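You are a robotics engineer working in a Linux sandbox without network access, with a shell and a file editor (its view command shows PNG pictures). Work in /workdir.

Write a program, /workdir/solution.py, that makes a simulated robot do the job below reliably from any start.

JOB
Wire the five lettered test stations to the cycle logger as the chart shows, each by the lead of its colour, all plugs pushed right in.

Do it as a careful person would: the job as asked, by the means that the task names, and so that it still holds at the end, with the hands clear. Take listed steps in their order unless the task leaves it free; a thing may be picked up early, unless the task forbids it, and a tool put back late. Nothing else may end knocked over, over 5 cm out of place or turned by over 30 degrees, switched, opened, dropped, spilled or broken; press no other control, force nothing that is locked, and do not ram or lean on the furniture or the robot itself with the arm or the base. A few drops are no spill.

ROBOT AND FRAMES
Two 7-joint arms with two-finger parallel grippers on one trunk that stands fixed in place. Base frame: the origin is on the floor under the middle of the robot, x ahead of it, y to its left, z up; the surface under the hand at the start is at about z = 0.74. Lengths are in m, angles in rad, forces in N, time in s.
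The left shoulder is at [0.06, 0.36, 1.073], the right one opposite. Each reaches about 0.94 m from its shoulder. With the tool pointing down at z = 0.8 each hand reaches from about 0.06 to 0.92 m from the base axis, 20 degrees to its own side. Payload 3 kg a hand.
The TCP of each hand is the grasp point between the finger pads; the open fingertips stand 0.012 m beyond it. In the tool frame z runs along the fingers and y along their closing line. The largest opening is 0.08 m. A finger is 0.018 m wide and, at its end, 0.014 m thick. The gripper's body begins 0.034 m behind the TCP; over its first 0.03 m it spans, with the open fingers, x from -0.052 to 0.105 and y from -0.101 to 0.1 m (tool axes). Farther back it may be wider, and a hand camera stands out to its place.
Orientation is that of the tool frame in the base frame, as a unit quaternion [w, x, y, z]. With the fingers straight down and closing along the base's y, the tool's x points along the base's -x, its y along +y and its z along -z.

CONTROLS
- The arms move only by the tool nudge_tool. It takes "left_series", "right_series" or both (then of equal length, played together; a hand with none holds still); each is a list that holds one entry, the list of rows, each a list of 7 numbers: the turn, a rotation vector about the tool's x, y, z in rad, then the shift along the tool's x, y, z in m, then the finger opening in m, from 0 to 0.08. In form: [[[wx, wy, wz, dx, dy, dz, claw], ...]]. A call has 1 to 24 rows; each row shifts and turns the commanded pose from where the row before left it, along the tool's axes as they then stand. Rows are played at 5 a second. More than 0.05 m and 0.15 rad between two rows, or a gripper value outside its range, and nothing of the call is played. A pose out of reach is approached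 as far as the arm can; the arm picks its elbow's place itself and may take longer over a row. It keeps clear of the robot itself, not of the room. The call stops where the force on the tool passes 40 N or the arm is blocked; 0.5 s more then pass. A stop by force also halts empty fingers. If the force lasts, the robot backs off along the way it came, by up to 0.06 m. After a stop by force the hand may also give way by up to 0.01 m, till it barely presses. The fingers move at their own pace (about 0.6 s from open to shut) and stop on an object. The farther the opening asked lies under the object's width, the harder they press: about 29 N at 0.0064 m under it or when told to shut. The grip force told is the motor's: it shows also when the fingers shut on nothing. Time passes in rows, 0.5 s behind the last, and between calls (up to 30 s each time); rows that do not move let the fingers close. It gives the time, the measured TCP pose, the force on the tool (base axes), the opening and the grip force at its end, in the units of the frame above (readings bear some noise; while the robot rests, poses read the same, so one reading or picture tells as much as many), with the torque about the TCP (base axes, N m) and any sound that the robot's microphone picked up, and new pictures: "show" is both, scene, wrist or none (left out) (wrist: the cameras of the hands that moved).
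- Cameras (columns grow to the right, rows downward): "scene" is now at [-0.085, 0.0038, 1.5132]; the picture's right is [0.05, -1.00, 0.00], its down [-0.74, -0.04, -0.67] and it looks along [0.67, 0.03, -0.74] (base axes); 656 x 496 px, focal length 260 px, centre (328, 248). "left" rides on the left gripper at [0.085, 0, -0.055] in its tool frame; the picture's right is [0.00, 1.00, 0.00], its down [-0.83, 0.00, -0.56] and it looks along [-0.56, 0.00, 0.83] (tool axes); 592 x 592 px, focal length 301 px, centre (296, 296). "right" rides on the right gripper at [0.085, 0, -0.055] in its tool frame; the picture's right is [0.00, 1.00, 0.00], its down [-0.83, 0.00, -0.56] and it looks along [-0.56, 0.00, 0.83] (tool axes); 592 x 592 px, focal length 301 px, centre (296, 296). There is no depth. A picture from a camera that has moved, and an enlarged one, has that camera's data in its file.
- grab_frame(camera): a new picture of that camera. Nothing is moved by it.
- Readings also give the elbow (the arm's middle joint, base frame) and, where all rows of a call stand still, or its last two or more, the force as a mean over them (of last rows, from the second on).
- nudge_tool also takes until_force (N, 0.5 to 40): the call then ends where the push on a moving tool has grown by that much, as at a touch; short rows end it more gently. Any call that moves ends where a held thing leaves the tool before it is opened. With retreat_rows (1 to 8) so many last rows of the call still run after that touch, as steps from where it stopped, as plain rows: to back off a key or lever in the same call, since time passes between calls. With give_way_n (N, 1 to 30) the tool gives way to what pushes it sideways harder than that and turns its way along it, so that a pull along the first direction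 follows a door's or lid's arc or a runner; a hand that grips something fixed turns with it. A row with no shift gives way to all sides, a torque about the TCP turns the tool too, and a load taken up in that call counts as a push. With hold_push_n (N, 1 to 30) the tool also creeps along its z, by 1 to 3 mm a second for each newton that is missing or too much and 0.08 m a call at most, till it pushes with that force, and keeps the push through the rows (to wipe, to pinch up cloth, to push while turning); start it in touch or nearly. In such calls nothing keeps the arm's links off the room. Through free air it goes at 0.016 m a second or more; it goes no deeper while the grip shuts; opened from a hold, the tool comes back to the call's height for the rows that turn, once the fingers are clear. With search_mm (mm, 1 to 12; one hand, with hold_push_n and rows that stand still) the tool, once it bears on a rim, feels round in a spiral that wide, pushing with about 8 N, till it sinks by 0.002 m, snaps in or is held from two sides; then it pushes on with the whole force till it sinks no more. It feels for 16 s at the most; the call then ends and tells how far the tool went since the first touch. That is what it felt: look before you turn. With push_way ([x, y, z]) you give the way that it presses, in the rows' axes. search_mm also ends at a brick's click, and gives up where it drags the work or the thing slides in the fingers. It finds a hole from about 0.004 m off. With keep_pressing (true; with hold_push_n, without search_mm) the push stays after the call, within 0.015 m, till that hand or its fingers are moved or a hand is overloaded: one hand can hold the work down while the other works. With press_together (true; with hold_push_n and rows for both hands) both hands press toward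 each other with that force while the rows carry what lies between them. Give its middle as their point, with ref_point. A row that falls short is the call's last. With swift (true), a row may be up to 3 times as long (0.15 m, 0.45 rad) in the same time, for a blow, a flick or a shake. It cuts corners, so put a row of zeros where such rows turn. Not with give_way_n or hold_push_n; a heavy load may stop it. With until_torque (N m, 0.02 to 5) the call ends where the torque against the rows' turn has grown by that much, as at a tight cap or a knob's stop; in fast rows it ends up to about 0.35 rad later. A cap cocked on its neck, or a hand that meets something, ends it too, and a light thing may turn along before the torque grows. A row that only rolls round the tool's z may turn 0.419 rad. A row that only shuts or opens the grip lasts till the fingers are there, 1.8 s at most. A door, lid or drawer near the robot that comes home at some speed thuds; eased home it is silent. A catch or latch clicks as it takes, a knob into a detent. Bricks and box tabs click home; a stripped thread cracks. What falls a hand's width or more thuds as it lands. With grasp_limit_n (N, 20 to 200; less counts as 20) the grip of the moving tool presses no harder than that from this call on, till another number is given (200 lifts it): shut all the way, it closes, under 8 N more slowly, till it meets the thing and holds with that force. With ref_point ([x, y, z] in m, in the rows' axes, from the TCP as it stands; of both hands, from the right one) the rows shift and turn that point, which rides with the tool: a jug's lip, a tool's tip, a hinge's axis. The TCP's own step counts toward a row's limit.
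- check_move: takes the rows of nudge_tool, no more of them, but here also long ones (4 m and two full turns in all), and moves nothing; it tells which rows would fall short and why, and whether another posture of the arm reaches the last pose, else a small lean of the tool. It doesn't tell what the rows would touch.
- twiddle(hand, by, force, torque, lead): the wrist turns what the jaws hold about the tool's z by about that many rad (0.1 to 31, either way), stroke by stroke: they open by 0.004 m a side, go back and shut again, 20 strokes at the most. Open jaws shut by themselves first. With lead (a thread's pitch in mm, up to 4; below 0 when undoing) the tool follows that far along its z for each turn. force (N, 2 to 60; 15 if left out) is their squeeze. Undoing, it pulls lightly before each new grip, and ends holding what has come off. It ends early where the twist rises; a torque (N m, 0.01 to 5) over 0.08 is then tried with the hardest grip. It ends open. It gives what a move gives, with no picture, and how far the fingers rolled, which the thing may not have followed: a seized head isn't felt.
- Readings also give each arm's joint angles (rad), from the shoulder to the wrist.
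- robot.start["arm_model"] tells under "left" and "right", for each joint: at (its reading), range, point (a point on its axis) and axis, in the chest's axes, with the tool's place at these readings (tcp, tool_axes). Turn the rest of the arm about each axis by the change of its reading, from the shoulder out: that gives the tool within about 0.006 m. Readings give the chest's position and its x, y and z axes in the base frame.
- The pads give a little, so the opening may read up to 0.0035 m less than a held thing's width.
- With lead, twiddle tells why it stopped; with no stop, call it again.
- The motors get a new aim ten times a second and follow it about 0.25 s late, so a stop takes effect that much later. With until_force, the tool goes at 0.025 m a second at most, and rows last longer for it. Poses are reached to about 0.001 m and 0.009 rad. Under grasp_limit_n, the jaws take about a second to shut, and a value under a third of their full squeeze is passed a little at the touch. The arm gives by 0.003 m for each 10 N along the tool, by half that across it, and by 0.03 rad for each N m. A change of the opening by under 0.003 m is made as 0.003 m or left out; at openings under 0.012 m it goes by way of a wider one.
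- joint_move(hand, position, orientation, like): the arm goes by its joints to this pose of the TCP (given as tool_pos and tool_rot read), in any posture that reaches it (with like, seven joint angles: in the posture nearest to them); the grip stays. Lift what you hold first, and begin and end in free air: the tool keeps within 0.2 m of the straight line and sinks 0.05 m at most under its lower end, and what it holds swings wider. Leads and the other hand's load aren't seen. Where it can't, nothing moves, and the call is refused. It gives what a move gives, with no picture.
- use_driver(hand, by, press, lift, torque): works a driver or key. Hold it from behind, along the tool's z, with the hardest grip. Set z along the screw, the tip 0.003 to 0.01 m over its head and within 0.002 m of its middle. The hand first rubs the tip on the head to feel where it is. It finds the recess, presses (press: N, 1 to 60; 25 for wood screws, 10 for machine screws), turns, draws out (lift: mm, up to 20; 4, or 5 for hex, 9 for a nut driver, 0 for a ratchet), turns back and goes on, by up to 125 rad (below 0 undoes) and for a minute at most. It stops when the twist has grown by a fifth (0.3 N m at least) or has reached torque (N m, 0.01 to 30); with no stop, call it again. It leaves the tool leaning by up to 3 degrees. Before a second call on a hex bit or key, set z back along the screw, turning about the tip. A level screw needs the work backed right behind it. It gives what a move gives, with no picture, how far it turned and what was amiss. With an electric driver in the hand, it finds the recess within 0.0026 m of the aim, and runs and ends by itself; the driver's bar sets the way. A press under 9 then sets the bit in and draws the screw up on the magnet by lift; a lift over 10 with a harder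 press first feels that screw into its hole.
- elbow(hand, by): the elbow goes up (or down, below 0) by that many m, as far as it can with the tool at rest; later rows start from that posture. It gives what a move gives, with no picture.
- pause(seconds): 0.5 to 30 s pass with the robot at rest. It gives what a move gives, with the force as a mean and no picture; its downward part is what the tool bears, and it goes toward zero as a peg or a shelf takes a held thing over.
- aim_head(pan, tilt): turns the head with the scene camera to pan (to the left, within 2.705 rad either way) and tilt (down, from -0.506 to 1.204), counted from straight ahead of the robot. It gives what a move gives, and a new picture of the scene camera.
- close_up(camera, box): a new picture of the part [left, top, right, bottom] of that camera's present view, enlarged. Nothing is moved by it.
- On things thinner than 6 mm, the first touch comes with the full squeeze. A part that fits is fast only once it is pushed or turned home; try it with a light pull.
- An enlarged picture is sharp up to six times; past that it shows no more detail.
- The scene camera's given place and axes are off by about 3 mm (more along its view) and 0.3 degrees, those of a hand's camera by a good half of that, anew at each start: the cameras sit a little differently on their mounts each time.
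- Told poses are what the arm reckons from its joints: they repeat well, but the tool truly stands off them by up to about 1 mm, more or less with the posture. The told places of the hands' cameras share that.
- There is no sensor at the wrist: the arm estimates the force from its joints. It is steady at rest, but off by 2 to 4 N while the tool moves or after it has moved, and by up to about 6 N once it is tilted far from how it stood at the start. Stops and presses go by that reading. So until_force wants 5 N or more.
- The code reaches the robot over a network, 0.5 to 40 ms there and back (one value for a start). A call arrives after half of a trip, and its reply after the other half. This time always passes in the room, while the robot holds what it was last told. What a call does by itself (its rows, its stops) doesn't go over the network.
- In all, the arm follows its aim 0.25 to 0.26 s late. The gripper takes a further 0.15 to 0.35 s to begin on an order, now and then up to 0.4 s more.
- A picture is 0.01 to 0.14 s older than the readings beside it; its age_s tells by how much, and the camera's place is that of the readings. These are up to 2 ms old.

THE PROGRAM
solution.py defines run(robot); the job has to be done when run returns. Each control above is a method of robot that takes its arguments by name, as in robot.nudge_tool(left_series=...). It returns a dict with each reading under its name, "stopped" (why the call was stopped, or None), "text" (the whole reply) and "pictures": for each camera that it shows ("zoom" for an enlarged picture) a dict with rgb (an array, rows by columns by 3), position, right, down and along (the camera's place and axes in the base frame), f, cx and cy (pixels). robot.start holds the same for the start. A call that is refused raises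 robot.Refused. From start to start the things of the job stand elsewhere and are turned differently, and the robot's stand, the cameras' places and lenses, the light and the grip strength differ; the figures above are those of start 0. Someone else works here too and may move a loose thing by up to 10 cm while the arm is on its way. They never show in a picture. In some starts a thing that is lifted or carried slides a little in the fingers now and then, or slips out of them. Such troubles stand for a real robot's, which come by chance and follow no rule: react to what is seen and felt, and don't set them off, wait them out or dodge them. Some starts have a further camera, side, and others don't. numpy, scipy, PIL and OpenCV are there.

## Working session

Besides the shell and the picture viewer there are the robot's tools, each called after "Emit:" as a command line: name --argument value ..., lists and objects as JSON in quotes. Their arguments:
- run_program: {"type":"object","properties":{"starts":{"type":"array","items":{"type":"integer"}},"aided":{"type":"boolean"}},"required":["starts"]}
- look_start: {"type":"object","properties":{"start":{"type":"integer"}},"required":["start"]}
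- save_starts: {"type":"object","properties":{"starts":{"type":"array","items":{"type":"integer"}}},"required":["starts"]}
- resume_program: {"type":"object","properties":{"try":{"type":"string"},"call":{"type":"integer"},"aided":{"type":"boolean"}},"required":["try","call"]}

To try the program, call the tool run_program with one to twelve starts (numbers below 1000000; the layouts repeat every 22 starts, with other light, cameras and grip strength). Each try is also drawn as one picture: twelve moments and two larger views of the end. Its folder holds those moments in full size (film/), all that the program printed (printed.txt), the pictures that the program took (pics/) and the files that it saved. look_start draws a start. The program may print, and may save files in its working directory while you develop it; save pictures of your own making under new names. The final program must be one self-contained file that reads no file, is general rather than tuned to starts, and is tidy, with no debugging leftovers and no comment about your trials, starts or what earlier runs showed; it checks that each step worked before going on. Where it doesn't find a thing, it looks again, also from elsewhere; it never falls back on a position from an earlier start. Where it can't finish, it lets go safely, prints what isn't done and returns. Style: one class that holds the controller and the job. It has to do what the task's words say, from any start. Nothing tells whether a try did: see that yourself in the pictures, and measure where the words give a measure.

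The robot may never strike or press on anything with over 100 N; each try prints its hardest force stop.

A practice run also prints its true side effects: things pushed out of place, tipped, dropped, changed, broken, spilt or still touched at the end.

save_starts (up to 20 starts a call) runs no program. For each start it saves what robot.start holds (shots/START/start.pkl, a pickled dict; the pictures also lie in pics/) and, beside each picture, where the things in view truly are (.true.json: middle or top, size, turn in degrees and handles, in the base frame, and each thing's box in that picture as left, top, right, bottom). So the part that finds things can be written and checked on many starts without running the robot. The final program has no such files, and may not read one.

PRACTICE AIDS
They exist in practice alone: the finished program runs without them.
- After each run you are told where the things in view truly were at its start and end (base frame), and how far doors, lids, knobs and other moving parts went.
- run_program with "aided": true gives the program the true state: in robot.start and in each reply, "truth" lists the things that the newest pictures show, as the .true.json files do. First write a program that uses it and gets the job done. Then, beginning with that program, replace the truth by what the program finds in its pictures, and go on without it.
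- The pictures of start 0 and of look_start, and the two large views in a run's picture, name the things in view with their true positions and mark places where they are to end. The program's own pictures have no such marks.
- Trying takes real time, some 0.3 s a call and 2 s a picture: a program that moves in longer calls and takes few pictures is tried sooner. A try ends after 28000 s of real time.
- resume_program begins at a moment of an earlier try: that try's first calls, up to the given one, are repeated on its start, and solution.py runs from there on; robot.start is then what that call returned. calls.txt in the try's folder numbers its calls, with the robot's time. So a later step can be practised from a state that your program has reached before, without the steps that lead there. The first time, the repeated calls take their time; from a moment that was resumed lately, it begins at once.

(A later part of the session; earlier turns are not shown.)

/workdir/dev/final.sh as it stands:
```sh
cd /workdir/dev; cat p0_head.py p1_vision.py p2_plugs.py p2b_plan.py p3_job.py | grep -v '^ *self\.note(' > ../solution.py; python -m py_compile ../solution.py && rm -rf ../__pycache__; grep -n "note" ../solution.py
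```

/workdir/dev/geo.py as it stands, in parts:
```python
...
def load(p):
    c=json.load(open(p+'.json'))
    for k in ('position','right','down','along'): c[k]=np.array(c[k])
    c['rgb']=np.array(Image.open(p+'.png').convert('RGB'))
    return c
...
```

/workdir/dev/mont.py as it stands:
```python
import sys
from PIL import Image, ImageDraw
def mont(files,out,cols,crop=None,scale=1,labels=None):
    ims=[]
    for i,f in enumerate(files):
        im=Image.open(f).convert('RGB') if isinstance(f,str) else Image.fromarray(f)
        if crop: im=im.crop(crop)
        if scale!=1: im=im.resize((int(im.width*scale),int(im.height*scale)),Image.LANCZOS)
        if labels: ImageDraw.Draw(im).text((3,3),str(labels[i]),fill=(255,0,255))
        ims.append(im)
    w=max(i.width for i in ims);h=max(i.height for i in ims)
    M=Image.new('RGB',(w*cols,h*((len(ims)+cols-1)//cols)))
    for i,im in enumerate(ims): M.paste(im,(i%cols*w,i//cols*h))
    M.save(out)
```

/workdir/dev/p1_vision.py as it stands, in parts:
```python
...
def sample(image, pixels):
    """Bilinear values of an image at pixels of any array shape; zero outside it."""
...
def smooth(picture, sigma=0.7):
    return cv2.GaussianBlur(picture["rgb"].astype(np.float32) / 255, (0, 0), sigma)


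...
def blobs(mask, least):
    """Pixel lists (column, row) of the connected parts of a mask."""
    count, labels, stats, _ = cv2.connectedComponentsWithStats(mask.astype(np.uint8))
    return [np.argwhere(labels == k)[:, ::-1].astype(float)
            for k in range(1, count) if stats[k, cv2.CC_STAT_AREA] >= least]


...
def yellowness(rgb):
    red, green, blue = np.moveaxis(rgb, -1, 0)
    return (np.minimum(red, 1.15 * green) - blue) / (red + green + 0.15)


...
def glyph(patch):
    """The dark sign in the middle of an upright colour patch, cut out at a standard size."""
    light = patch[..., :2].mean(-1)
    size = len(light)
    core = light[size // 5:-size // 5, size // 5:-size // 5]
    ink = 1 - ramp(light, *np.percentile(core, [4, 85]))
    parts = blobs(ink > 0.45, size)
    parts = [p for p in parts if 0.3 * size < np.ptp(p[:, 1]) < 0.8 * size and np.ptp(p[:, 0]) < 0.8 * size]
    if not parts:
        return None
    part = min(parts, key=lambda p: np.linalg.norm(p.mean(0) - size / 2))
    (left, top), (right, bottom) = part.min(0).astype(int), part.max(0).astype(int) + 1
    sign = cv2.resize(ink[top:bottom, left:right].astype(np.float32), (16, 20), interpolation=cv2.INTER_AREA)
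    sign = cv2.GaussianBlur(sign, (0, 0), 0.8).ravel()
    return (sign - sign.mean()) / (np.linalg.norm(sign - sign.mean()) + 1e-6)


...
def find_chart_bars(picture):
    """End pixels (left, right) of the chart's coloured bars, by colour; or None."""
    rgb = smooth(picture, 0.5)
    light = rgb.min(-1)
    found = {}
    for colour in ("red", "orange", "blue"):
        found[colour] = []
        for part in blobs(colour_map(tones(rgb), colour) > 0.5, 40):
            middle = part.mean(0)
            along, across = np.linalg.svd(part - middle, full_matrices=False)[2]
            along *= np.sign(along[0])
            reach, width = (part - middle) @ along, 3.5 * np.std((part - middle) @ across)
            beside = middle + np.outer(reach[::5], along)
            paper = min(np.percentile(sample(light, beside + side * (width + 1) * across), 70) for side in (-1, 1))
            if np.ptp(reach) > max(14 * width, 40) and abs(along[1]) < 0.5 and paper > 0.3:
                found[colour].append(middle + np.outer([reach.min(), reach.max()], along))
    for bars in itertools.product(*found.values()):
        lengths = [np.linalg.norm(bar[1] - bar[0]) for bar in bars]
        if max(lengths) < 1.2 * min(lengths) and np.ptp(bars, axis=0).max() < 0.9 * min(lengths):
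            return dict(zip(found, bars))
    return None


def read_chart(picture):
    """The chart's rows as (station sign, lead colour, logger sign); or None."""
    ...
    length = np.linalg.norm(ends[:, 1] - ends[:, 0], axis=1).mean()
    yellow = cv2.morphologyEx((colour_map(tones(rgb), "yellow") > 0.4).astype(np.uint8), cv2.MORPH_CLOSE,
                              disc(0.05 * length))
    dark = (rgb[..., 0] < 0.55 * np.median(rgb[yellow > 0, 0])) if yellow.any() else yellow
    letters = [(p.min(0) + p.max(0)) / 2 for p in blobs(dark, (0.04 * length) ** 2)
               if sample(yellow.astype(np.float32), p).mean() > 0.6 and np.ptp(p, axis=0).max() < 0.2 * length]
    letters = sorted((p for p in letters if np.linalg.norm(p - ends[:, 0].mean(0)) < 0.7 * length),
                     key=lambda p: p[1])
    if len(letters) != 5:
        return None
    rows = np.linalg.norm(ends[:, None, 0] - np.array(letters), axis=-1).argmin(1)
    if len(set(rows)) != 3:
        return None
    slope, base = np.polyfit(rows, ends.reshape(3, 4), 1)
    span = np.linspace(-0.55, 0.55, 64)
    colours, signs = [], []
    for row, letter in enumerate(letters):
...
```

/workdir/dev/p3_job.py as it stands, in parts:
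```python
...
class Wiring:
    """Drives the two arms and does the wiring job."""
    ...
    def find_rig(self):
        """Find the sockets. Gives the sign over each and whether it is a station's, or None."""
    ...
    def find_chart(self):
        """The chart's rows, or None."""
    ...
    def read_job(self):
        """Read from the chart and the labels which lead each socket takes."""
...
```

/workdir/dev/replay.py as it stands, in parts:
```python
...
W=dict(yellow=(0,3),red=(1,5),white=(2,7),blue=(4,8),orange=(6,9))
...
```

```bash
cd /workdir/dev && sed -n '400,575p' p3_job.py
```

```text
        leads, lines, shown = {}, {}, {}
        for number, pair in ends.items():
            # What stands off the bench is seen farther from the camera than it is.
            bodies = [foot + (plug_line(place) - foot) / (1 - socket_share * is_seat(place)) for place in pair]
            way = easiest_way(views[COLOURS[number]] + unseen, cell(bodies[0][0]), cell(bodies[1][0]))
            cord = gaussian_filter1d(cells[tuple(way.T)], 1.5)
            first, last = (np.linspace(body[0], body[3], 0 if is_seat(place) else 22)
                           for body, place in zip(bodies, pair))
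            lines[number] = np.concatenate([first[::-1], cord, last])
            shown[number] = minimum_filter1d(match(COLOURS[number], lines[number]), 5)
            run = np.concatenate([[0], np.cumsum(np.abs(np.diff(cord)))])
            marks = np.linspace(0, run[-1], CORD_LINKS + 1)[1:-1]
            raised = sum(is_seat(place) * ramp(-along, -0.15, -0.01)
                         for place, along in zip(pair, (marks, marks[::-1])))
            cord = foot + (np.interp(marks, run, cord) - foot) * (1 - socket_share * np.minimum(raised, 1))
            leads[number] = Lead(pair, np.concatenate([plug_line(pair[0])[::-1], cord, plug_line(pair[1])]).tobytes())
        ties = set()
        for lower, upper in itertools.permutations(lines, 2):
            below = [shown[lower][k] < shown[upper][j] for k, j in crossings(lines[lower], lines[upper])]
            if any(below):
                ties.add(Tie(lower, upper, (below.index(True), below[::-1].index(True))))
        return leads, frozenset(ties)

    def sight_plug(self, hand, plug):
        """Look at a plug from above. Gives it as it lies now, or None if it isn't there, and the sight."""
        for back in (0.06, 0.15, 0.0):
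            sight = self.sight(self.look_down(hand, plug["centre"], back))
            for found in find_plugs(*sight, [plug["colour"]]):
                if np.linalg.norm(found["centre"] - plug["centre"]) < 0.025:
                    return found, sight
        return None, sight

    # ------------------------------------------------------------ taking hold

    def grasps(self, hand, colour, sights, point, yaw, behind, tilts, flips=(0,)):
        """The ways to put the fingers round a lead at a point where it runs along the yaw."""
        radius = PLUG_RADIUS if behind < HALF_BODY + BOOT_LENGTH else CORD_RADIUS
        others = [other for other in COLOURS if other != colour]
        for slant in np.radians([0, 15, -15, 30, -30, 42, -42]):
            opening = JAW_OPEN + 3 * radius * abs(np.tan(slant))
            half = opening / 2 + 0.0155
            under, near, own = sights and (
                cover(sights, others, point + 0.003 * heading(yaw + slant), yaw + slant, 0.011, half),
                cover(sights, others, point + 0.003 * heading(yaw + slant), yaw + slant, 0.016, half + 0.005),
                cover(sights, [colour], point, yaw + slant, 0.009, half, opening / 2 + 0.001)) or (0, 0, 0)
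            for tilt, flip in itertools.product(tilts, flips):
                axes = tool_frame(yaw + slant + flip, tilt)
                tcp = np.array([*point[:2], bench_level(axes)])
                room = in_reach(hand, tcp, axes) and self.clearance(tcp, axes, opening)
                if room > 0.002:
                    cost = (abs(slant) + 2 * abs(tilt - tilts[0]) + 60 * max(0.012 - room, 0)
                            + 3 * min((under + own) / 25, 1) + 0.01 * near)
                    cost += sum(np.linalg.norm(miss.tcp - tcp) < 0.012 and 0.5 + (miss.axes[:, 0] @ axes[:, 0] > 0.98)
                                for miss in self.misses)
                    yield Grasp(cost, tcp, axes, opening, behind, wrap(yaw + slant))

    def plug_grasp(self, hand, plug, sights):
        """The best grasp on a plug's body from which it can be plugged in, or None."""
        found = [grasp._replace(cost=grasp.cost + 60 * abs(behind - 0.005)) for behind in (0.003, 0.005, 0.008, 0.011)
                 for grasp in self.grasps(hand, plug["colour"], sights, plug["centre"] - behind * heading(plug["yaw"]),
                                          plug["yaw"], behind, (TILT, TILT + 0.1))]
        return min(found, key=lambda grasp: grasp.cost, default=None)

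    def tow_grasps(self, hand, plug, sight):
        """The best grasps on a plug and along its cord, the best first."""
        back = -heading(plug["yaw"])
        spots = [(plug["centre"] + behind * back, plug["yaw"], behind) for behind in (0.005, 0.014)]
        line = trace_cord(sight[0], sight[1][plug["colour"]], plug["centre"] + 0.025 * back, plug["yaw"] + np.pi, 0.17)
        spots += [(line[k][0], line[k - 1][1] + np.pi, 0.03 + 0.005 * k) for k in range(3, len(line) - 1, 2)]
        self.note("trace", sight, line)
        found = []
        for point, yaw, behind in spots:
            grasps = [grasp._replace(cost=grasp.cost + 12 * behind + 0.4 * tool_yaw(grasp.axes) ** 2)
                      for grasp in self.grasps(hand, plug["colour"], [sight], point, yaw, behind,
                                               tilts=(0.0, TILT), flips=(0, np.pi))]
            found += sorted(grasps, key=lambda grasp: grasp.cost)[:3 * (self.depth(point) < BENCH_DEPTH)]
        return sorted(found, key=lambda grasp: grasp.cost)

    def take(self, hand, grasp):
        """Go down from above and shut the fingers; True if they then hold what they should."""
        self.opening[hand] = grasp.opening
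        self.fly(hand, np.array([*grasp.tcp[:2], CLEAR_Z]), grasp.axes)
        self.move(hand, np.array([*grasp.tcp[:2], CARRY_Z - 0.02]), grasp.axes, until_force=SNAG_FORCE)
        on_plug = grasp.behind < HALF_BODY + BOOT_LENGTH
        self.lower(hand, grasp.tcp[2] + (0.001 if on_plug else -0.0015))
        self.note("down", self.pose(hand)[0] - grasp.tcp, self.force(hand))
        if self.pose(hand)[0][2] < grasp.tcp[2] + 0.0035:
            if self.state["stopped"] or not on_plug:
                self.aim[hand] = self.pose(hand)
                self.shift(hand, 0.0008 * UP)
            self.grip(hand, 0.0)
            self.note("grip", self.gap(hand), self.pose(hand)[0] - grasp.tcp, self.force(hand))
            if self.holds_plug(hand) if on_plug else 0.0008 < self.gap(hand) < 0.011:
                return True
        self.misses.append(grasp)
        return False

    def holds_plug(self, hand):
        return 0.0115 < self.gap(hand) < 0.0145

    # ------------------------------------------------------------ moving plugs about the bench

    def passable(self, hand, start, end):
        """Whether the hand gets from one pose to another, within its reach and clear of the rig."""
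        spin = wrap(tool_yaw(end[1]) - tool_yaw(start[1]))
        poses = [(start[0] + share * (end[0] - start[0]), turn(share * spin) @ start[1])
                 for share in np.linspace(0.2, 1, 5)]
        return all(in_reach(hand, *pose) and self.clearance(*pose, JAW_OPEN) > 0.002 for pose in poses)

    def place_cost(self, colour, centre, yaw):
        """How bad a place on the bench is for taking a plug from it later."""
        others = [other for other in COLOURS if other != colour]
        room = self.clearance(np.array([*centre[:2], TABLE_Z + 0.015]), tool_frame(yaw, TILT), JAW_OPEN)
        return (0.01 * cover(self.sights, others, centre, yaw, 0.015, 0.03)
                + 0.005 * cover(self.sights, others, centre, yaw, 0.03, 0.042)
                + 80 * max(0.03 - room, 0) + 80 * max(self.depth(centre) - 0.19, 0) + wrap(yaw - self.yaw) ** 2)

    def tow_options(self, hand, plug, grasp, uppers):
        """The poses to which a grasp can draw a plug, as (cost, TCP, axes). It should end outside the upper leads."""
        others = [other for other in COLOURS if other != plug["colour"]]
        on_plug = grasp.behind < HALF_BODY + BOOT_LENGTH
        tether = (grasp.behind + np.linalg.norm((plug["centre"] - grasp.tcp)[:2])) / 2
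        ends = self.leads[COLOURS.index(plug["colour"])].ends if COLOURS.index(plug["colour"]) in self.leads else ()
        swings = np.radians(np.arange(-90, 91, 15) if on_plug else np.arange(-45, 46, 15))
        for swing, length in itertools.product(swings, (0.02, 0.05, 0.08, 0.11, 0.14)):
            way = grasp.yaw + swing
            tcp, axes = grasp.tcp - length * heading(way) + 0.012 * UP, turn(swing) @ grasp.axes
            if self.depth(tcp) > BENCH_DEPTH + 0.03 or not self.passable(hand, (grasp.tcp, grasp.axes), (tcp, axes)):
                continue
            x, y, _ = plug["centre"] - tcp
            yaw = way if on_plug else np.arctan2(y, x)
            centre = tcp + min(tether, np.hypot(x, y)) * heading(yaw)
            place = self.place(centre, yaw)
            strain = sum(max(abs(self.flat(tcp) - spot(end)) + grasp.behind - 0.33, 0) for end in ends if is_seat(end))
            cost = (grasp.cost + self.place_cost(plug["colour"], centre, yaw) + 0.4 * abs(swing) + 3 * length
                    + 0.008 * cover(self.sights, others, (tcp + grasp.tcp) / 2, way, length / 2, 0.02)
                    + 5 * sum(encloses(lead, place) for lead in uppers) + 100 * strain
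                    + 3 * (math.dist(centre[:2], plug["centre"][:2]) < 0.015))
            yield cost, tcp, axes

    def tow(self, hand, plug, sight, uppers=()):
        """Draw a plug that can't be taken as it lies to a free place, by its body or its cord."""
        best = (math.inf, None, None, None)
        for grasp in self.tow_grasps(hand, plug, sight):
            if grasp.cost < best[0]:
                best = min([best, *((*option, grasp) for option in self.tow_options(hand, plug, grasp, uppers))],
                           key=lambda option: option[0])
        _, tcp, axes, grasp = best
        self.note("grasp", sight, plug, grasp)
        if grasp is None or not self.take(hand, grasp):
            return False
        self.note("tow", _, tcp - grasp.tcp, np.degrees(tool_yaw(axes)))
        self.laid_aside[plug["colour"]] += 1
        drawn = self.glide(hand, self.above(hand, tcp[2])) and self.glide(hand, tcp, axes)
        if not drawn:
            self.misses.append(grasp)
            self.glide(hand, 0.6 * self.aim[hand][0] + 0.4 * (grasp.tcp + 0.012 * UP))
        self.lower(hand, grasp.tcp[2] + 0.003)
        return drawn

    def carry(self, hand, plug, sight, tcp, axes):
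        """Bring the held plug over the other leads to a pose; True if it got there in the fingers.
        It goes sideways well out from the rig, and low where another lead lies on its cord."""
        colour, (start, start_axes) = plug["colour"], self.aim[hand]
        route = [(start + 0.002 * UP, start_axes)]
        front = plug["centre"] + 0.02 * heading(plug["yaw"])
        back = (start - 0.02 * heading(plug["yaw"]) + 0.003 * UP, start_axes)
        others = [other for other in COLOURS if other != colour]
        if self.depth(front) < 0.06 or cover([sight], others, front, plug["yaw"], 0.014, 0.008) > 15:
            route += [back] * self.passable(hand, route[0], back)
        via = tcp - max(min(self.depth(start), 0.15) - self.depth(tcp), 0) * heading(self.yaw)
        lift = 0.06 + 0.45 * abs(self.flat(tcp).imag - self.flat(start).imag)
        lift = min(lift, 0.08 if any(COLOURS[tie.lower] == colour for tie in self.ties) else CARRY_Z - TABLE_Z)
        for z in (max(TABLE_Z + lift, tcp[2] + 0.025), CARRY_Z, CLEAR_Z):
            top = [(np.array([*point[:2], z]), frame) for point, frame in (route[-1], (via, axes), (tcp, axes))]
            if all(self.passable(hand, *leg) for leg in itertools.pairwise(top)):
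```

View /workdir/dev/m1.png

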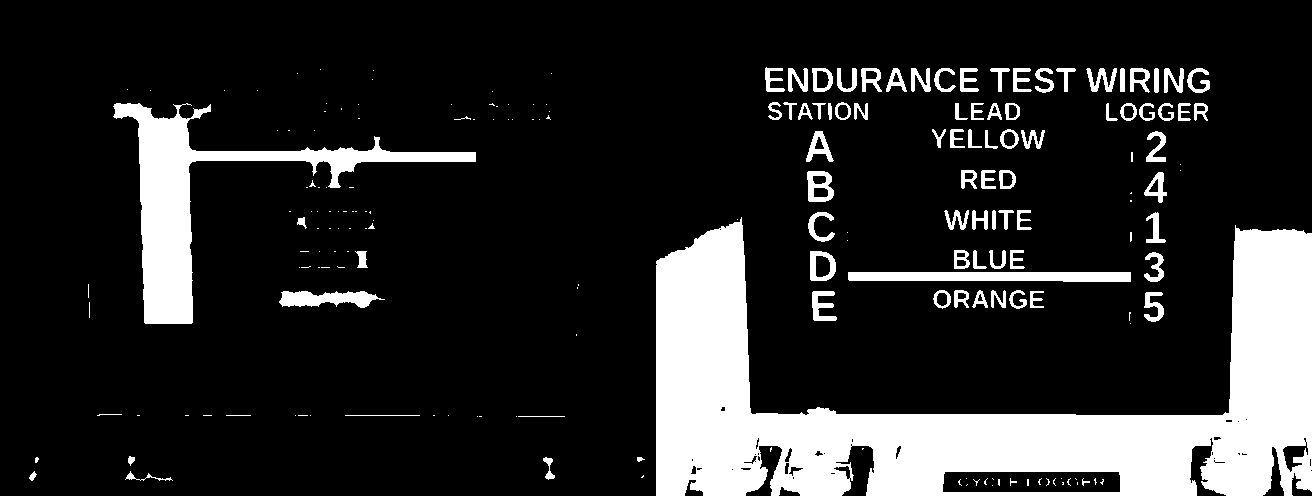

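```bash
cd /workdir/dev && python - <<'E'
s=open('p1_vision.py').read()
a=s.index('    rgb = smooth(picture, 0.5)\n    ends = np.array(list(bars.values()))')
b=s.index('    if len(letters) != 5:')
new='''    rgb = smooth(picture, 0.5)
    ends = np.array(list(bars.values()))
    way = (ends[:, 1] - ends[:, 0]).mean(0)
    length = np.linalg.norm(way)
    inside = np.random.default_rng(0).dirichlet(np.full(6, 0.3), 400) @ ends.reshape(6, 2)
    rgb = np.clip(0.85 * rgb / np.median(sample(rgb, inside), axis=0), 0, 1).astype(np.float32)
    letters = []
    for part in blobs(rgb[..., 0] < 0.5, (0.04 * length) ** 2):
        low, high = part.min(0).astype(int), part.max(0).astype(int)
        centre, ground = (low + high) / 2, rgb[low[1]:high[1] + 1, low[0]:high[0] + 1]
        if (0.07 * length < (high - low).max() < 0.2 * length and (yellowness(ground) > 0.25).mean() > 0.15
                and -0.25 < (centre - ends[:, 0].mean(0)) @ way / length ** 2 < 0
                and np.linalg.norm(centre - ends[:, 0].mean(0)) < 0.55 * length):
            letters.append(centre)
    letters.sort(key=lambda centre: centre[1])
'''
s=s[:a]+new+s[b:]
open('p1_vision.py','w').write(s)
E
cat > t_chart.py <<'E'
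# chart reading on all recorded close-ups, with casts, blur and noise
from replay import *
import multiprocessing as mp
cv2.setNumThreads(1)
def spoil(p,k):
    if k==0: return p
    r=np.random.default_rng(k);im=p['rgb'].astype(np.float32)/255
    im=im*r.uniform(.7,1.2)*np.array([1+r.uniform(-.1,.1),1,1+r.uniform(-.14,.14)])
    im=np.clip(im,0,1)**r.uniform(.85,1.2)
    s=r.uniform(-1,1.2)
    im=cv2.GaussianBlur(im,(0,0),s) if s>.3 else im+(im-cv2.GaussianBlur(im,(0,0),1.2))*max(-s,0)
    im=im+r.normal(0,r.uniform(0,.02),im.shape)
    return {**p,'rgb':(np.clip(im,0,1)*255).astype(np.uint8)}
def one(run):
    fs=[f[:-5] for f in sorted(glob.glob(f'../runs/{run}/pics/*_zoom.json')) if json.load(open(f))['position'][2]>1.3][:6]
    P=[load(f) for f in fs];out=[]
    for k in range(8):
        w=Wiring.__new__(Wiring);it=iter(P);w.look=lambda *a:spoil(next(it),k and k+hash(run)%1000*10)
        n=[0]
        def head(*a):
            n[0]+=1
            if n[0]>1: raise StopIteration
        w.aim_head=head;why=['']
        fr,fc=w.find_rig,w.find_chart
        def rig():
            r=fr();why[0]='R';return r
        def chart():
            why[0]='b';r=fc();why[0]='P' if r else 'C';return r
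        w.find_rig,w.find_chart=rig,chart
        try:
            w.read_job();out.append('.' if w.wanted=={s:c for c in W for s in W[c]} else 'X')
        except StopIteration: out.append(why[0])
    return run,''.join(out)
if __name__=='__main__':
    runs=sorted(os.path.basename(r) for r in glob.glob('../runs/01[4-9]_*')+glob.glob('../runs/02*')) if (os:=__import__('os')) else 0
    with mp.Pool(6) as p:
        for r in p.imap(one,runs): print(*r,end=' | ',flush=True)
E
nproc; time PYTHONHASHSEED=0 OMP_NUM_THREADS=1 python t_chart.py
```

```text
2
014_start1 ........ | 014_start10 ........ | 014_start11 ........ | 014_start3 ........ | 014_start4 ........ | 014_start6 ........ | 014_start8 ........ | 014_start9 ........ | 015_start22 ........ | 015_start23 ........ | 015_start26 ........ | 016_start24 ........ | 016_start25 ........ | 016_start27 PPPPPP.. | 016_start28 ........ | 016_start29 ........ | 016_start30 ........ | 016_start31 ........ | 016_start32 ........ | 016_start33 ........ | 017_start25 ........ | 017_start28 ........ | 017_start29 ........ | 017_start30 ...P.... | 017_start44 ........ | 017_start45 ........ | 017_start46 .b...... | 017_start47 ........ | 017_start48 ........ | 017_start49 ........ | 018_start12 ........ | 018_start13 ........ | 018_start14 ..P.P..P | 018_start15 ........ | 018_start16 ..C..... | 018_start17 ........ | 018_start18 ........ | 018_start19 ........ | 018_start20 ........ | 018_start21 ........ | 
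real	1m33.699s
user	2m47.759s
sys	0m14.738s
```

```bash
cd /workdir/runs/018_start15 && ls; grep -n -i -E "force|stop" calls.txt | cut -c1-220 | head -40; head -5 calls.txt | cut -c1-300; cat printed.txt
```

```text
calls.txt
film
film.png
pics
printed.txt
solution.py
1 2.1 s nudge_tool
2 2.8 s nudge_tool
3 3.9 s nudge_tool
4 3.9 s close_up
5 5.1 s nudge_tool
```

```bash
cd /workdir/dev && cat > t_c27.py <<'E'
from t_chart import *
ims=[]
for run,k in (('016_start27',0),('018_start14',2),('018_start14',4),('017_start30',3),('018_start16',2),('017_start46',1)):
    fs=[f[:-5] for f in sorted(glob.glob(f'../runs/{run}/pics/*_zoom.json')) if json.load(open(f))['position'][2]>1.3][:6]
    P=[spoil(load(f),k and k+hash(run)%1000*10) for f in fs]
    w=Wiring.__new__(Wiring);it=iter(P);w.look=lambda *a:next(it)
    labels=w.find_rig();rows=w.find_chart()
    print(run,k,[(s is not None,bool(y)) for s,y in labels],rows and [(a is not None,c,b is not None) for a,c,b in rows])
    if rows:
      for on,col in((True,0),(False,2)):
        S=[l[0] for l in labels if l[1]==on];K=[r[col] for r in rows]
        if len(S)==5 and all(x is not None for x in S+K): print((np.array(S)@np.array(K).T).round(2))
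    ims+= [P[2]['rgb'],P[3]['rgb'],P[5]['rgb']]
mont(ims,'m1.png',3,scale=.6) if 'scale' in mont.__code__.co_varnames else mont(ims,'m1.png',3)
E
PYTHONHASHSEED=0 python t_c27.py; cat mont.py
```

```text
016_start27 0 [(True, True), (True, True), (True, False), (True, False), (True, False), (True, False), (True, False), (True, True), (True, True), (True, True)] [(True, 'yellow', True), (True, 'red', False), (True, 'white', True), (True, 'blue', True), (True, 'orange', True)]
[[ 0.98 -0.13 -0.2  -0.24 -0.2 ]
 [-0.18  0.99  0.55  0.66  0.65]
 [-0.25  0.51  0.99  0.53  0.48]
 [-0.36  0.67  0.57  0.98  0.38]
 [-0.17  0.63  0.43  0.31  0.97]]
018_start14 2 [(True, True), (True, True), (True, False), (True, False), (True, False), (True, False), (True, False), (True, True), (True, True), (True, True)] [(True, 'yellow', True), (True, 'red', True), (True, 'white', True), (True, 'blue', True), (True, 'orange', True)]
[[ 0.99 -0.19 -0.26 -0.33 -0.23]
 [-0.22  0.99  0.55  0.68  0.61]
 [-0.21  0.47  0.99  0.55  0.46]
 [-0.31  0.66  0.59  0.99  0.32]
 [-0.19  0.61  0.42  0.37  0.97]]
[[ 0.4   0.22  0.99  0.5   0.15]
 [ 0.97 -0.15  0.32  0.11  0.01]
 [ 0.55 -0.47  0.15 -0.12  0.37]
 [-0.16  0.06 -0.1  -0.38  0.24]
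 [-0.08 -0.35 -0.03  0.03  0.6 ]]
018_start14 4 [(True, True), (True, True), (True, False), (True, False), (True, False), (True, False), (True, False), (True, True), (True, True), (True, True)] [(True, 'yellow', True), (True, 'red', False), (True, 'white', True), (True, 'blue', True), (True, 'orange', True)]
[[ 1.   -0.2  -0.23 -0.34 -0.19]
 [-0.23  0.99  0.54  0.67  0.64]
 [-0.22  0.48  0.99  0.54  0.45]
 [-0.34  0.67  0.61  1.    0.34]
 [-0.2   0.61  0.39  0.36  0.98]]
017_start30 3 [(True, True), (True, True), (True, False), (True, False), (True, False), (True, False), (True, False), (True, True), (True, True), (True, True)] [(True, 'yellow', True), (True, 'red', False), (True, 'white', True), (True, 'blue', False), (True, 'orange', True)]
[[ 0.98 -0.16 -0.21 -0.29 -0.19]
 [-0.21  0.99  0.51  0.69  0.57]
 [-0.26  0.48  1.    0.58  0.46]
 [-0.31  0.69  0.56  0.98  0.33]
 [-0.23  0.65  0.47  0.4   0.97]]
018_start16 2 [(True, True), (True, True), (True, False), (True, False), (True, False), (True, False), (True, False), (True, True), (True, True), (True, True)] None
import sys
from PIL import Image, ImageDraw
def mont(files,out,cols,crop=None,scale=1,labels=None):
    ims=[]
    for i,f in enumerate(files):
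        im=Image.open(f).convert('RGB') if isinstance(f,str) else Image.fromarray(f)
        if crop: im=im.crop(crop)
        if scale!=1: im=im.resize((int(im.width*scale),int(im.height*scale)),Image.LANCZOS)
        if labels: ImageDraw.Draw(im).text((3,3),str(labels[i]),fill=(255,0,255))
        ims.append(im)
    w=max(i.width for i in ims);h=max(i.height for i in ims)
    M=Image.new('RGB',(w*cols,h*((len(ims)+cols-1)//cols)))
    for i,im in enumerate(ims): M.paste(im,(i%cols*w,i//cols*h))
    M.save(out)Traceback (most recent call last):
  File "/workdir/dev/t_c27.py", line 7, in <module>
    labels=w.find_rig();rows=w.find_chart()
                             ~~~~~~~~~~~~^^
  File "<string>", line 294, in find_chart
  File "/workdir/dev/t_c27.py", line 6, in <lambda>
    w=Wiring.__new__(Wiring);it=iter(P);w.look=lambda *a:next(it)
                                                         ~~~~^^^^
StopIteration
```

View /workdir/dev/m1.png

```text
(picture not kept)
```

```bash
cd /workdir/dev && cat > t_c27.py <<'E'
import t_chart,replay
from t_chart import *
ims=[]
g=replay.glyph
def gl(p): 
    ims.append((np.clip(p,0,1)*255).astype(np.uint8));return g(p)
replay.glyph=gl
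for run,k in (('016_start27',0),('018_start14',2),('018_start14',4),('017_start30',3)):
    fs=[f[:-5] for f in sorted(glob.glob(f'../runs/{run}/pics/*_zoom.json')) if json.load(open(f))['position'][2]>1.3][:6]
    P=[spoil(load(f),k and k+hash(run)%1000*10) for f in fs]
    w=Wiring.__new__(Wiring);it=iter(P);w.look=lambda *a:next(it)
    labels=w.find_rig();rows=w.find_chart()
mont(ims,'m1.png',10,scale=1.5)
E
PYTHONHASHSEED=0 python t_c27.py
```

```text
(no output)
```

View /workdir/dev/m1.png

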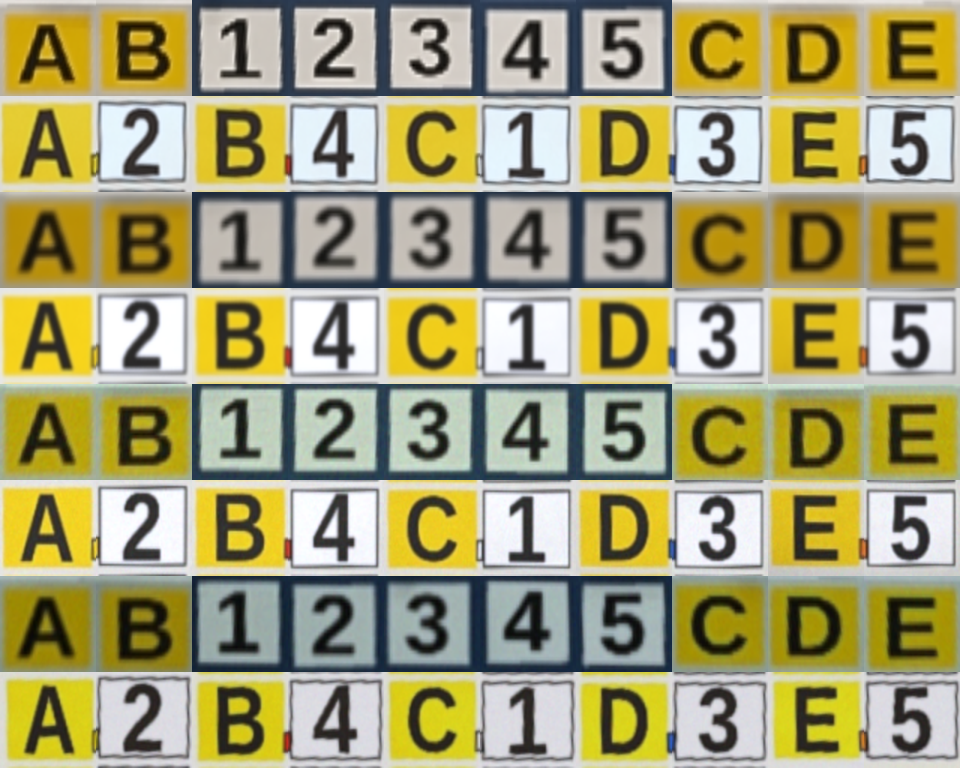

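```bash
cd /workdir/dev && python - <<'E'
s=open('p1_vision.py').read()
old='''    parts = blobs(ink > 0.45, size)
    parts = [p for p in parts if 0.3 * size < np.ptp(p[:, 1]) < 0.8 * size and np.ptp(p[:, 0]) < 0.8 * size]
    if not parts:
        return None
    part = min(parts, key=lambda p: np.linalg.norm(p.mean(0) - size / 2))
'''
new='''    bold = cv2.morphologyEx(ink.astype(np.float32), cv2.MORPH_OPEN, np.ones((3, 3)))
    parts = (part for level in (0.5, 0.65, 0.8) for part in blobs(bold > level, size)
             if 0.4 * size < np.ptp(part[:, 1]) < 0.8 * size and np.ptp(part[:, 0]) < 0.8 * size
             and np.linalg.norm(part.mean(0) - size / 2) < 0.25 * size)
    part = next(parts, None)
    if part is None:
        return None
'''
assert old in s
open('p1_vision.py','w').write(s.replace(old,new))
E
sed -i 's/range(8)/range(12)/; s/Pool(6)/Pool(2)/' t_chart.py; time PYTHONHASHSEED=0 OMP_NUM_THREADS=1 python t_chart.py
```

```text
014_start1 ............ | 014_start10 ............ | 014_start11 ............ | 014_start3 ............ | 014_start4 ............ | 014_start6 ............ | 014_start8 ............ | 014_start9 ............ | 015_start22 ............ | 015_start23 ............ | 015_start26 ............ | 016_start24 ............ | 016_start25 ............ | 016_start27 ............ | 016_start28 ............ | 016_start29 ............ | 016_start30 ............ | 016_start31 ............ | 016_start32 ............ | 016_start33 ............ | 017_start25 ............ | 017_start28 ............ | 017_start29 ............ | 017_start30 .........b.. | 017_start44 ............ | 017_start45 ............ | 017_start46 .b.......... | 017_start47 ............ | 017_start48 ............ | 017_start49 ............ | 018_start12 ............ | 018_start13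 ............ | 018_start14 ............ | 018_start15 ............ | 018_start16 ..C.....P... | 018_start17 ............ | 018_start18 ............ | 018_start19 ............ | 018_start20 ............ | 018_start21 ............ | 
real	2m16.559s
user	4m10.432s
sys	0m17.557s
```

```bash
cd /workdir/runs/018_start15 && wc -l calls.txt; ls film pics | head -30; ls pics | wc -l; tail -3 calls.txt; cat ../../dev/show.py; cat ../../dev/final.sh ../../dev/build.sh
```

```text
475 calls.txt
film:
00_0s.png
01_50s.png
02_76s.png
03_131s.png
04_192s.png
05_241s.png
06_341s.png
07_423s.png
08_586s.png
09_822s.png
10_914s.png
11_1023s.png

pics:
000_left.json
000_left.png
000_right.json
000_right.png
000_scene.json
000_scene.png
000_side.json
000_side.png
004_zoom.json
004_zoom.png
010_zoom.json
010_zoom.png
013_scene.json
013_scene.png
014_zoom.json
158
473 1020.0 s nudge_tool
474 1020.0 s close_up
475 1022.9 s nudge_tool
import sys,glob
from mont import *
# show.py run cols scale ids...
run=glob.glob(f'/workdir/runs/{sys.argv[1]}*')[0]
fs=[]
for i in sys.argv[4:]:
    fs+=sorted(glob.glob(f'{run}/pics/{int(i):03d}_*.png'))[:1] if i.isdigit() else sorted(glob.glob(f'{run}/{i}'))
mont(fs,'/workdir/dev/m1.png',int(sys.argv[2]),scale=float(sys.argv[3]),labels=[f.split('/')[-1] for f in fs])
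cd /workdir/dev; cat p0_head.py p1_vision.py p2_plugs.py p2b_plan.py p3_job.py | grep -v '^ *self\.note(' > ../solution.py; python -m py_compile ../solution.py && rm -rf ../__pycache__; grep -n "note" ../solution.py
cd /workdir/dev; cat p0_head.py p1_vision.py p2_plugs.py p2b_plan.py p3_job.py p9_dev.py > ../solution.py; python -m py_compile ../solution.py && rm -rf ../__pycache__
```

```bash
cd /workdir/dev && cat > t_c27.py <<'E'
import t_chart,replay
from t_chart import *
ims=[]
for run,k in (('017_start30',9),('017_start46',1),('018_start16',2),('018_start16',8)):
    fs=[f[:-5] for f in sorted(glob.glob(f'../runs/{run}/pics/*_zoom.json')) if json.load(open(f))['position'][2]>1.3][:6]
    P=[spoil(load(f),k and k+hash(run)%1000*10) for f in fs]
    print(run,k,[find_chart_bars(p) is not None for p in P[4:]],read_chart(P[5]) is not None)
    ims+=[P[4]['rgb'],P[5]['rgb']]
mont(ims,'m1.png',4,scale=.5)
E
PYTHONHASHSEED=0 python t_c27.py; cd ../runs/018_start15; awk '{printf "%s:%s:%s ", $1,$2,substr($4,1,2); for(i=5;i<=NF;i++) printf "%s ",$i}' calls.txt | fold -w 4000 | head -c 7500
```

```text
017_start30 9 [False, True] True
017_start46 1 [False, True] True
018_start16 2 [True, True] False
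018_start16 8 [True, True] True
1:2.1:nu 2:2.8:nu 3:3.9:nu 4:3.9:cl 5:5.1:nu 6:7.2:nu 7:7.9:nu 8:9.1:nu 9:9.1:cl 10:10.2:nu 11:11.4:ai 12:11.4:cl 13:11.4:cl 14:11.7:cl 15:11.7:cl 16:11.7:cl 17:11.8:cl 18:14.0:nu 19:14.0:cl 20:16.5:nu 21:19.4:nu 22:19.4:cl 23:22.3:nu 24:22.3:cl 25:22.5:cl 26:49.6:nu 27:49.7:cl 28:51.9:nu 29:55.9:nu 30:59.7:nu 31:62.4:nu 32:63.5:nu 33:66.7:nu 34:70.5:nu 35:74.3:nu 36:76.0:nu 37:77.2:nu 38:77.2:cl 39:79.8:nu 40:82.9:nu 41:84.0:nu 42:85.2:nu 43:86.3:nu 44:87.4:nu 45:88.5:nu 46:89.6:nu 47:90.7:nu 48:91.4:nu 49:92.5:nu 50:96.1:nu 51:97.0:nu 52:98.9:nu 53:100.7:jo 54:100.8:cl 55:100.9:cl 56:117.8:nu 57:117.9:cl 58:120.1:nu 59:124.1:nu 60:127.9:nu 61:130.7:nu 62:131.4:nu 63:133.1:nu 64:136.0:nu 65:139.9:nu 66:142.4:nu 67:144.7:nu 68:145.7:nu 69:148.0:nu 70:149.1:nu 71:153.9:nu 72:154.8:nu 73:156.7:nu 74:156.7:cl 75:156.9:cl 76:172.2:nu 77:172.2:cl 78:174.1:nu 79:178.0:nu 80:181.8:nu 81:184.6:nu 82:185.5:nu 83:188.5:nu 84:190.6:nu 85:192.4:nu 86:194.0:nu 87:195.1:nu 88:195.1:cl 89:197.7:nu 90:200.8:nu 91:201.9:nu 92:203.0:nu 93:204.1:nu 94:205.2:nu 95:206.4:nu 96:207.5:nu 97:208.6:nu 98:209.3:nu 99:210.4:nu 100:213.9:nu 101:214.8:nu 102:217.4:nu 103:217.4:cl 104:217.5:cl 105:227.8:nu 106:227.8:cl 107:230.2:nu 108:234.2:nu 109:238.0:nu 110:240.7:nu 111:241.8:nu 112:243.2:nu 113:247.2:nu 114:251.4:nu 115:252.1:nu 116:255.4:nu 117:256.5:nu 118:259.2:nu 119:260.3:nu 120:265.2:nu 121:266.1:nu 122:268.0:nu 123:268.0:cl 124:268.1:cl 125:277.3:nu 126:277.3:cl 127:279.1:nu 128:283.0:nu 129:286.9:nu 130:289.6:nu 131:290.7:nu 132:292.0:nu 133:296.8:nu 134:303.1:nu 135:304.1:nu 136:307.6:nu 137:308.7:nu 138:308.7:cl 139:311.3:nu 140:314.4:nu 141:315.5:nu 142:316.6:nu 143:317.7:nu 144:318.8:nu 145:320.0:nu 146:321.1:nu 147:322.2:nu 148:322.9:nu 149:324.0:nu 150:327.5:nu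 151:328.4:nu 152:331.2:nu 153:331.2:cl 154:331.3:cl 155:339.4:nu 156:339.4:cl 157:341.4:nu 158:345.4:nu 159:349.2:nu 160:351.9:nu 161:353.0:nu 162:355.9:nu 163:357.6:nu 164:359.6:nu 165:361.1:nu 166:362.2:nu 167:362.2:cl 168:364.9:nu 169:368.0:nu 170:369.1:nu 171:370.3:nu 172:371.4:nu 173:372.5:nu 174:373.6:nu 175:374.7:nu 176:375.4:nu 177:376.6:nu 178:380.1:nu 179:381.0:nu 180:384.0:nu 181:384.1:cl 182:384.2:cl 183:390.5:nu 184:390.5:cl 185:392.4:nu 186:396.2:nu 187:400.1:nu 188:402.8:nu 189:403.9:nu 190:406.8:nu 191:410.7:nu 192:411.4:nu 193:413.5:nu 194:414.6:nu 195:417.3:nu 196:418.2:nu 197:423.1:nu 198:424.0:nu 199:426.7:nu 200:426.7:cl 201:426.9:cl 202:433.8:nu 203:433.8:cl 204:435.7:nu 205:439.6:nu 206:443.4:nu 207:446.2:nu 208:447.3:nu 209:452.2:nu 210:461.5:nu 211:463.9:nu 212:467.4:nu 213:468.5:nu 214:468.5:cl 215:471.1:nu 216:474.2:nu 217:475.4:nu 218:476.5:nu 219:477.6:nu 220:478.7:nu 221:479.8:nu 222:480.9:nu 223:482.0:nu 224:482.7:nu 225:483.9:nu 226:487.4:nu 227:488.3:nu 228:491.0:nu 229:492.6:jo 230:492.6:cl 231:492.8:cl 232:497.1:nu 233:497.1:cl 234:498.9:nu 235:502.9:nu 236:506.7:nu 237:509.4:nu 238:510.6:nu 239:515.5:nu 240:522.4:nu 241:524.8:nu 242:528.2:nu 243:529.4:nu 244:529.4:cl 245:532.0:nu 246:535.1:nu 247:536.3:nu 248:537.4:nu 249:538.5:nu 250:539.6:nu 251:540.7:nu 252:541.8:nu 253:542.9:nu 254:543.6:nu 255:545.0:nu 256:548.5:nu 257:549.4:nu 258:551.9:nu 259:551.9:cl 260:552.1:cl 261:555.4:nu 262:555.4:cl 263:557.5:nu 264:561.4:nu 265:565.2:nu 266:567.9:nu 267:569.0:nu 268:570.4:nu 269:574.9:nu 270:580.5:nu 271:582.1:nu 272:586.0:nu 273:587.0:nu 274:589.7:nu 275:590.8:nu 276:595.7:nu 277:596.6:nu 278:598.5:nu 279:600.1:jo 280:600.1:cl 281:600.3:cl 282:603.2:nu 283:603.2:cl 284:605.9:nu 285:609.8:nu 286:613.6:nu 287:616.3:nu 288:617.4:nu 289:618.8:nu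 290:623.5:nu 291:630.0:nu 292:633.9:nu 293:637.4:nu 294:638.5:nu 295:638.5:cl 296:640.3:nu 297:640.4:cl 298:643.1:nu 299:645.9:nu 300:662.8:nu 301:663.9:nu 302:665.0:nu 303:666.1:nu 304:667.3:nu 305:668.4:nu 306:669.5:nu 307:670.6:nu 308:671.7:nu 309:672.8:nu 310:673.8:nu 311:674.9:nu 312:676.0:nu 313:677.1:nu 314:678.2:nu 315:679.0:nu 316:682.3:nu 317:683.4:nu 318:683.4:cl 319:685.5:nu 320:685.5:cl 321:688.2
:nu 322:690.8:nu 323:697.2:nu 324:699.5:nu 325:700.7:nu 326:700.7:cl 327:703.3:nu 328:705.8:nu 329:712.2:nu 330:714.5:nu 331:716.0:nu 332:719.5:nu 333:723.4:nu 334:729.9:nu 335:734.9:nu 336:735.6:nu 337:737.3:nu 338:738.4:nu 339:743.0:nu 340:743.9:nu 341:746.0:nu 342:746.1:cl 343:746.2:cl 344:749.5:nu 345:749.5:cl 346:752.2:nu 347:756.1:nu 348:760.0:nu 349:762.7:nu 350:763.8:nu 351:765.1:nu 352:769.8:nu 353:775.6:nu 354:779.5:nu 355:782.8:nu 356:783.9:nu 357:784.0:cl 358:786.7:nu 359:789.8:nu 360:790.9:nu 361:792.0:nu 362:793.1:nu 363:794.2:nu 364:795.3:nu 365:796.5:nu 366:797.6:nu 367:798.3:nu 368:799.4:nu 369:802.9:nu 370:803.8:nu 371:805.9:nu 372:805.9:cl 373:806.1:cl 374:809.5:nu 375:809.5:cl 376:811.4:nu 377:815.3:nu 378:819.1:nu 379:822.3:nu 380:823.0:nu 381:824.1:nu 382:825.5:nu 383:830.2:nu 384:838.1:nu 385:840.7:nu 386:844.1:nu 387:845.2:nu 388:845.2:cl 389:847.9:nu 390:851.0:nu 391:852.1:nu 392:853.3:nu 393:854.4:nu 394:855.5:nu 395:856.6:nu 396:857.7:nu 397:858.8:nu 398:860.0:nu 399:861.1:nu 400:861.8:nu 401:862.7:nu 402:866.2:nu 403:867.1:nu 404:870.0:nu 405:870.0:cl 406:870.2:cl 407:874.4:nu 408:874.4:cl 409:877.0:nu 410:880.9:nu 411:884.8:nu 412:887.5:nu 413:888.8:nu 414:891.9:nu 415:901.5:nu 416:905.4:nu 417:907.0:nu 418:908.1:nu 419:908.2:cl 420:910.6:nu 421:913.7:nu 422:914.8:nu 423:916.0:nu 424:917.1:nu 425:918.2:nu 426:919.3:nu 427:920.4:nu 428:921.5:nu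 429:922.6:nu 430:923.4:nu 431:924.5:nu 432:928.0:nu 433:928.9:nu 434:931.2:nu 435:931.2:cl 436:931.4:cl 437:935.0:nu 438:935.0:cl 439:937.8:nu 440:941.7:nu 441:945.6:nu 442:948.3:nu 443:949.2:nu 444:954.1:nu 445:966.9:nu 446:968.2:nu 447:971.7:nu 448:972.8:nu 449:972.8:cl 450:975.6:nu 451:978.7:nu 452:979.8:nu 453:980.9:nu 454:982.0:nu 455:983.1:nu 456:984.2:nu 457:985.4:nu 458:986.5:nu 459:987.2:nu 460:988.7:nu 461:992.2:nu 462:993.1:nu 463:996.6:nu 464:999.1:nu 465:999.1:cl 466:1002.4:nu 467:1006.0:nu 468:1006.0:cl 469:1009.9:nu 470:1013.1:nu 471:1013.1:cl 472:1016.6:nu 473:1020.0:nu 474:1020.0:cl 475:1022.9:nu 
```

View /workdir/dev/m1.png

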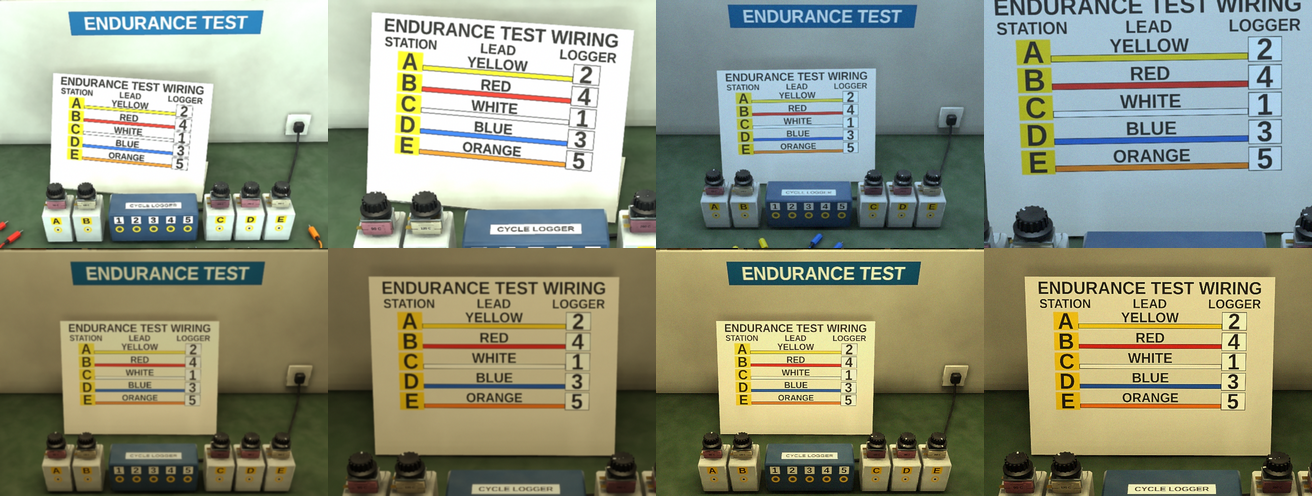

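View /workdir/runs/018_start15/film.png

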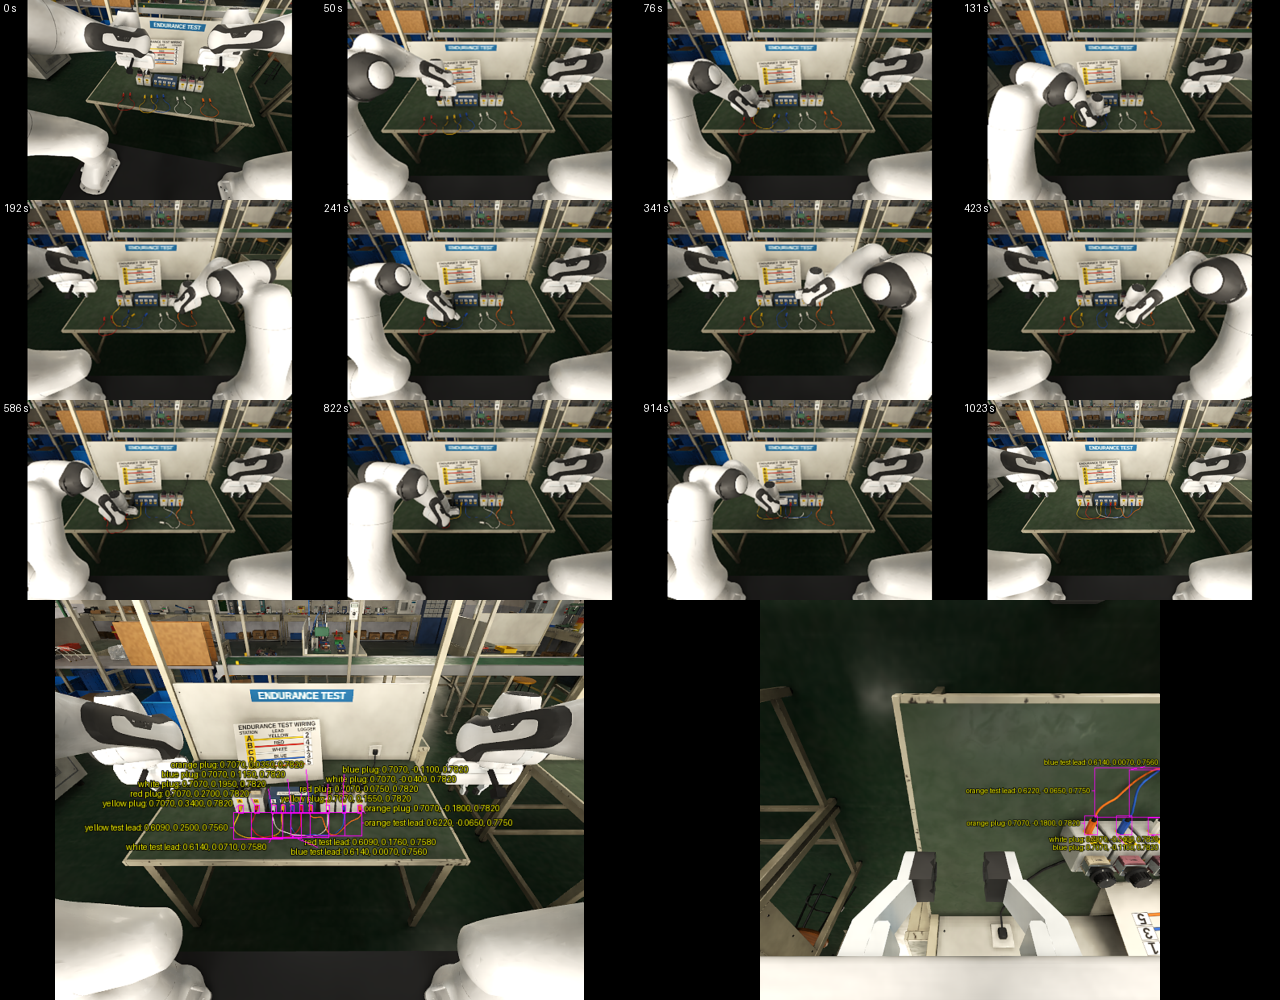

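```bash
cd /workdir/runs/018_start15 && python - <<'E'
import glob,json
calls=[l.split() for l in open('calls.txt')]
cl=[c[0] for c in calls if c[3] in('close_up','aim_head')]
fs=sorted(glob.glob('pics/*_zoom.json')+glob.glob('pics/*_scene.json'))[1:]
print(len(cl),len(fs))
for c,f in zip(cl,fs):
    if 275<int(c)<390: print(c,f,[round(v,3) for v in json.load(open(f))['position']])
E
```

```text
75 75
280 pics/321_zoom.json [-0.08, -0.0, 1.522]
281 pics/322_zoom.json [-0.08, -0.0, 1.522]
283 pics/324_zoom.json [0.509, 0.437, 1.0]
295 pics/337_zoom.json [0.564, 0.27, 0.813]
297 pics/339_zoom.json [0.566, 0.27, 0.812]
318 pics/361_zoom.json [0.569, 0.271, 0.812]
320 pics/363_zoom.json [0.582, 0.27, 0.805]
326 pics/370_zoom.json [0.582, 0.271, 0.805]
342 pics/387_zoom.json [-0.08, -0.0, 1.522]
343 pics/388_zoom.json [-0.08, -0.0, 1.522]
345 pics/390_zoom.json [0.487, 0.414, 1.0]
357 pics/403_zoom.json [0.562, 0.271, 0.813]
372 pics/418_zoom.json [-0.08, -0.0, 1.522]
373 pics/419_zoom.json [-0.08, -0.0, 1.522]
375 pics/421_zoom.json [0.548, 0.259, 1.001]
388 pics/435_zoom.json [0.562, 0.074, 0.814]
```

```bash
cd /workdir/dev && python show.py 018_start15 4 0.55 324 337 339 361 363 370 390 403
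```

```text
(no output)
```

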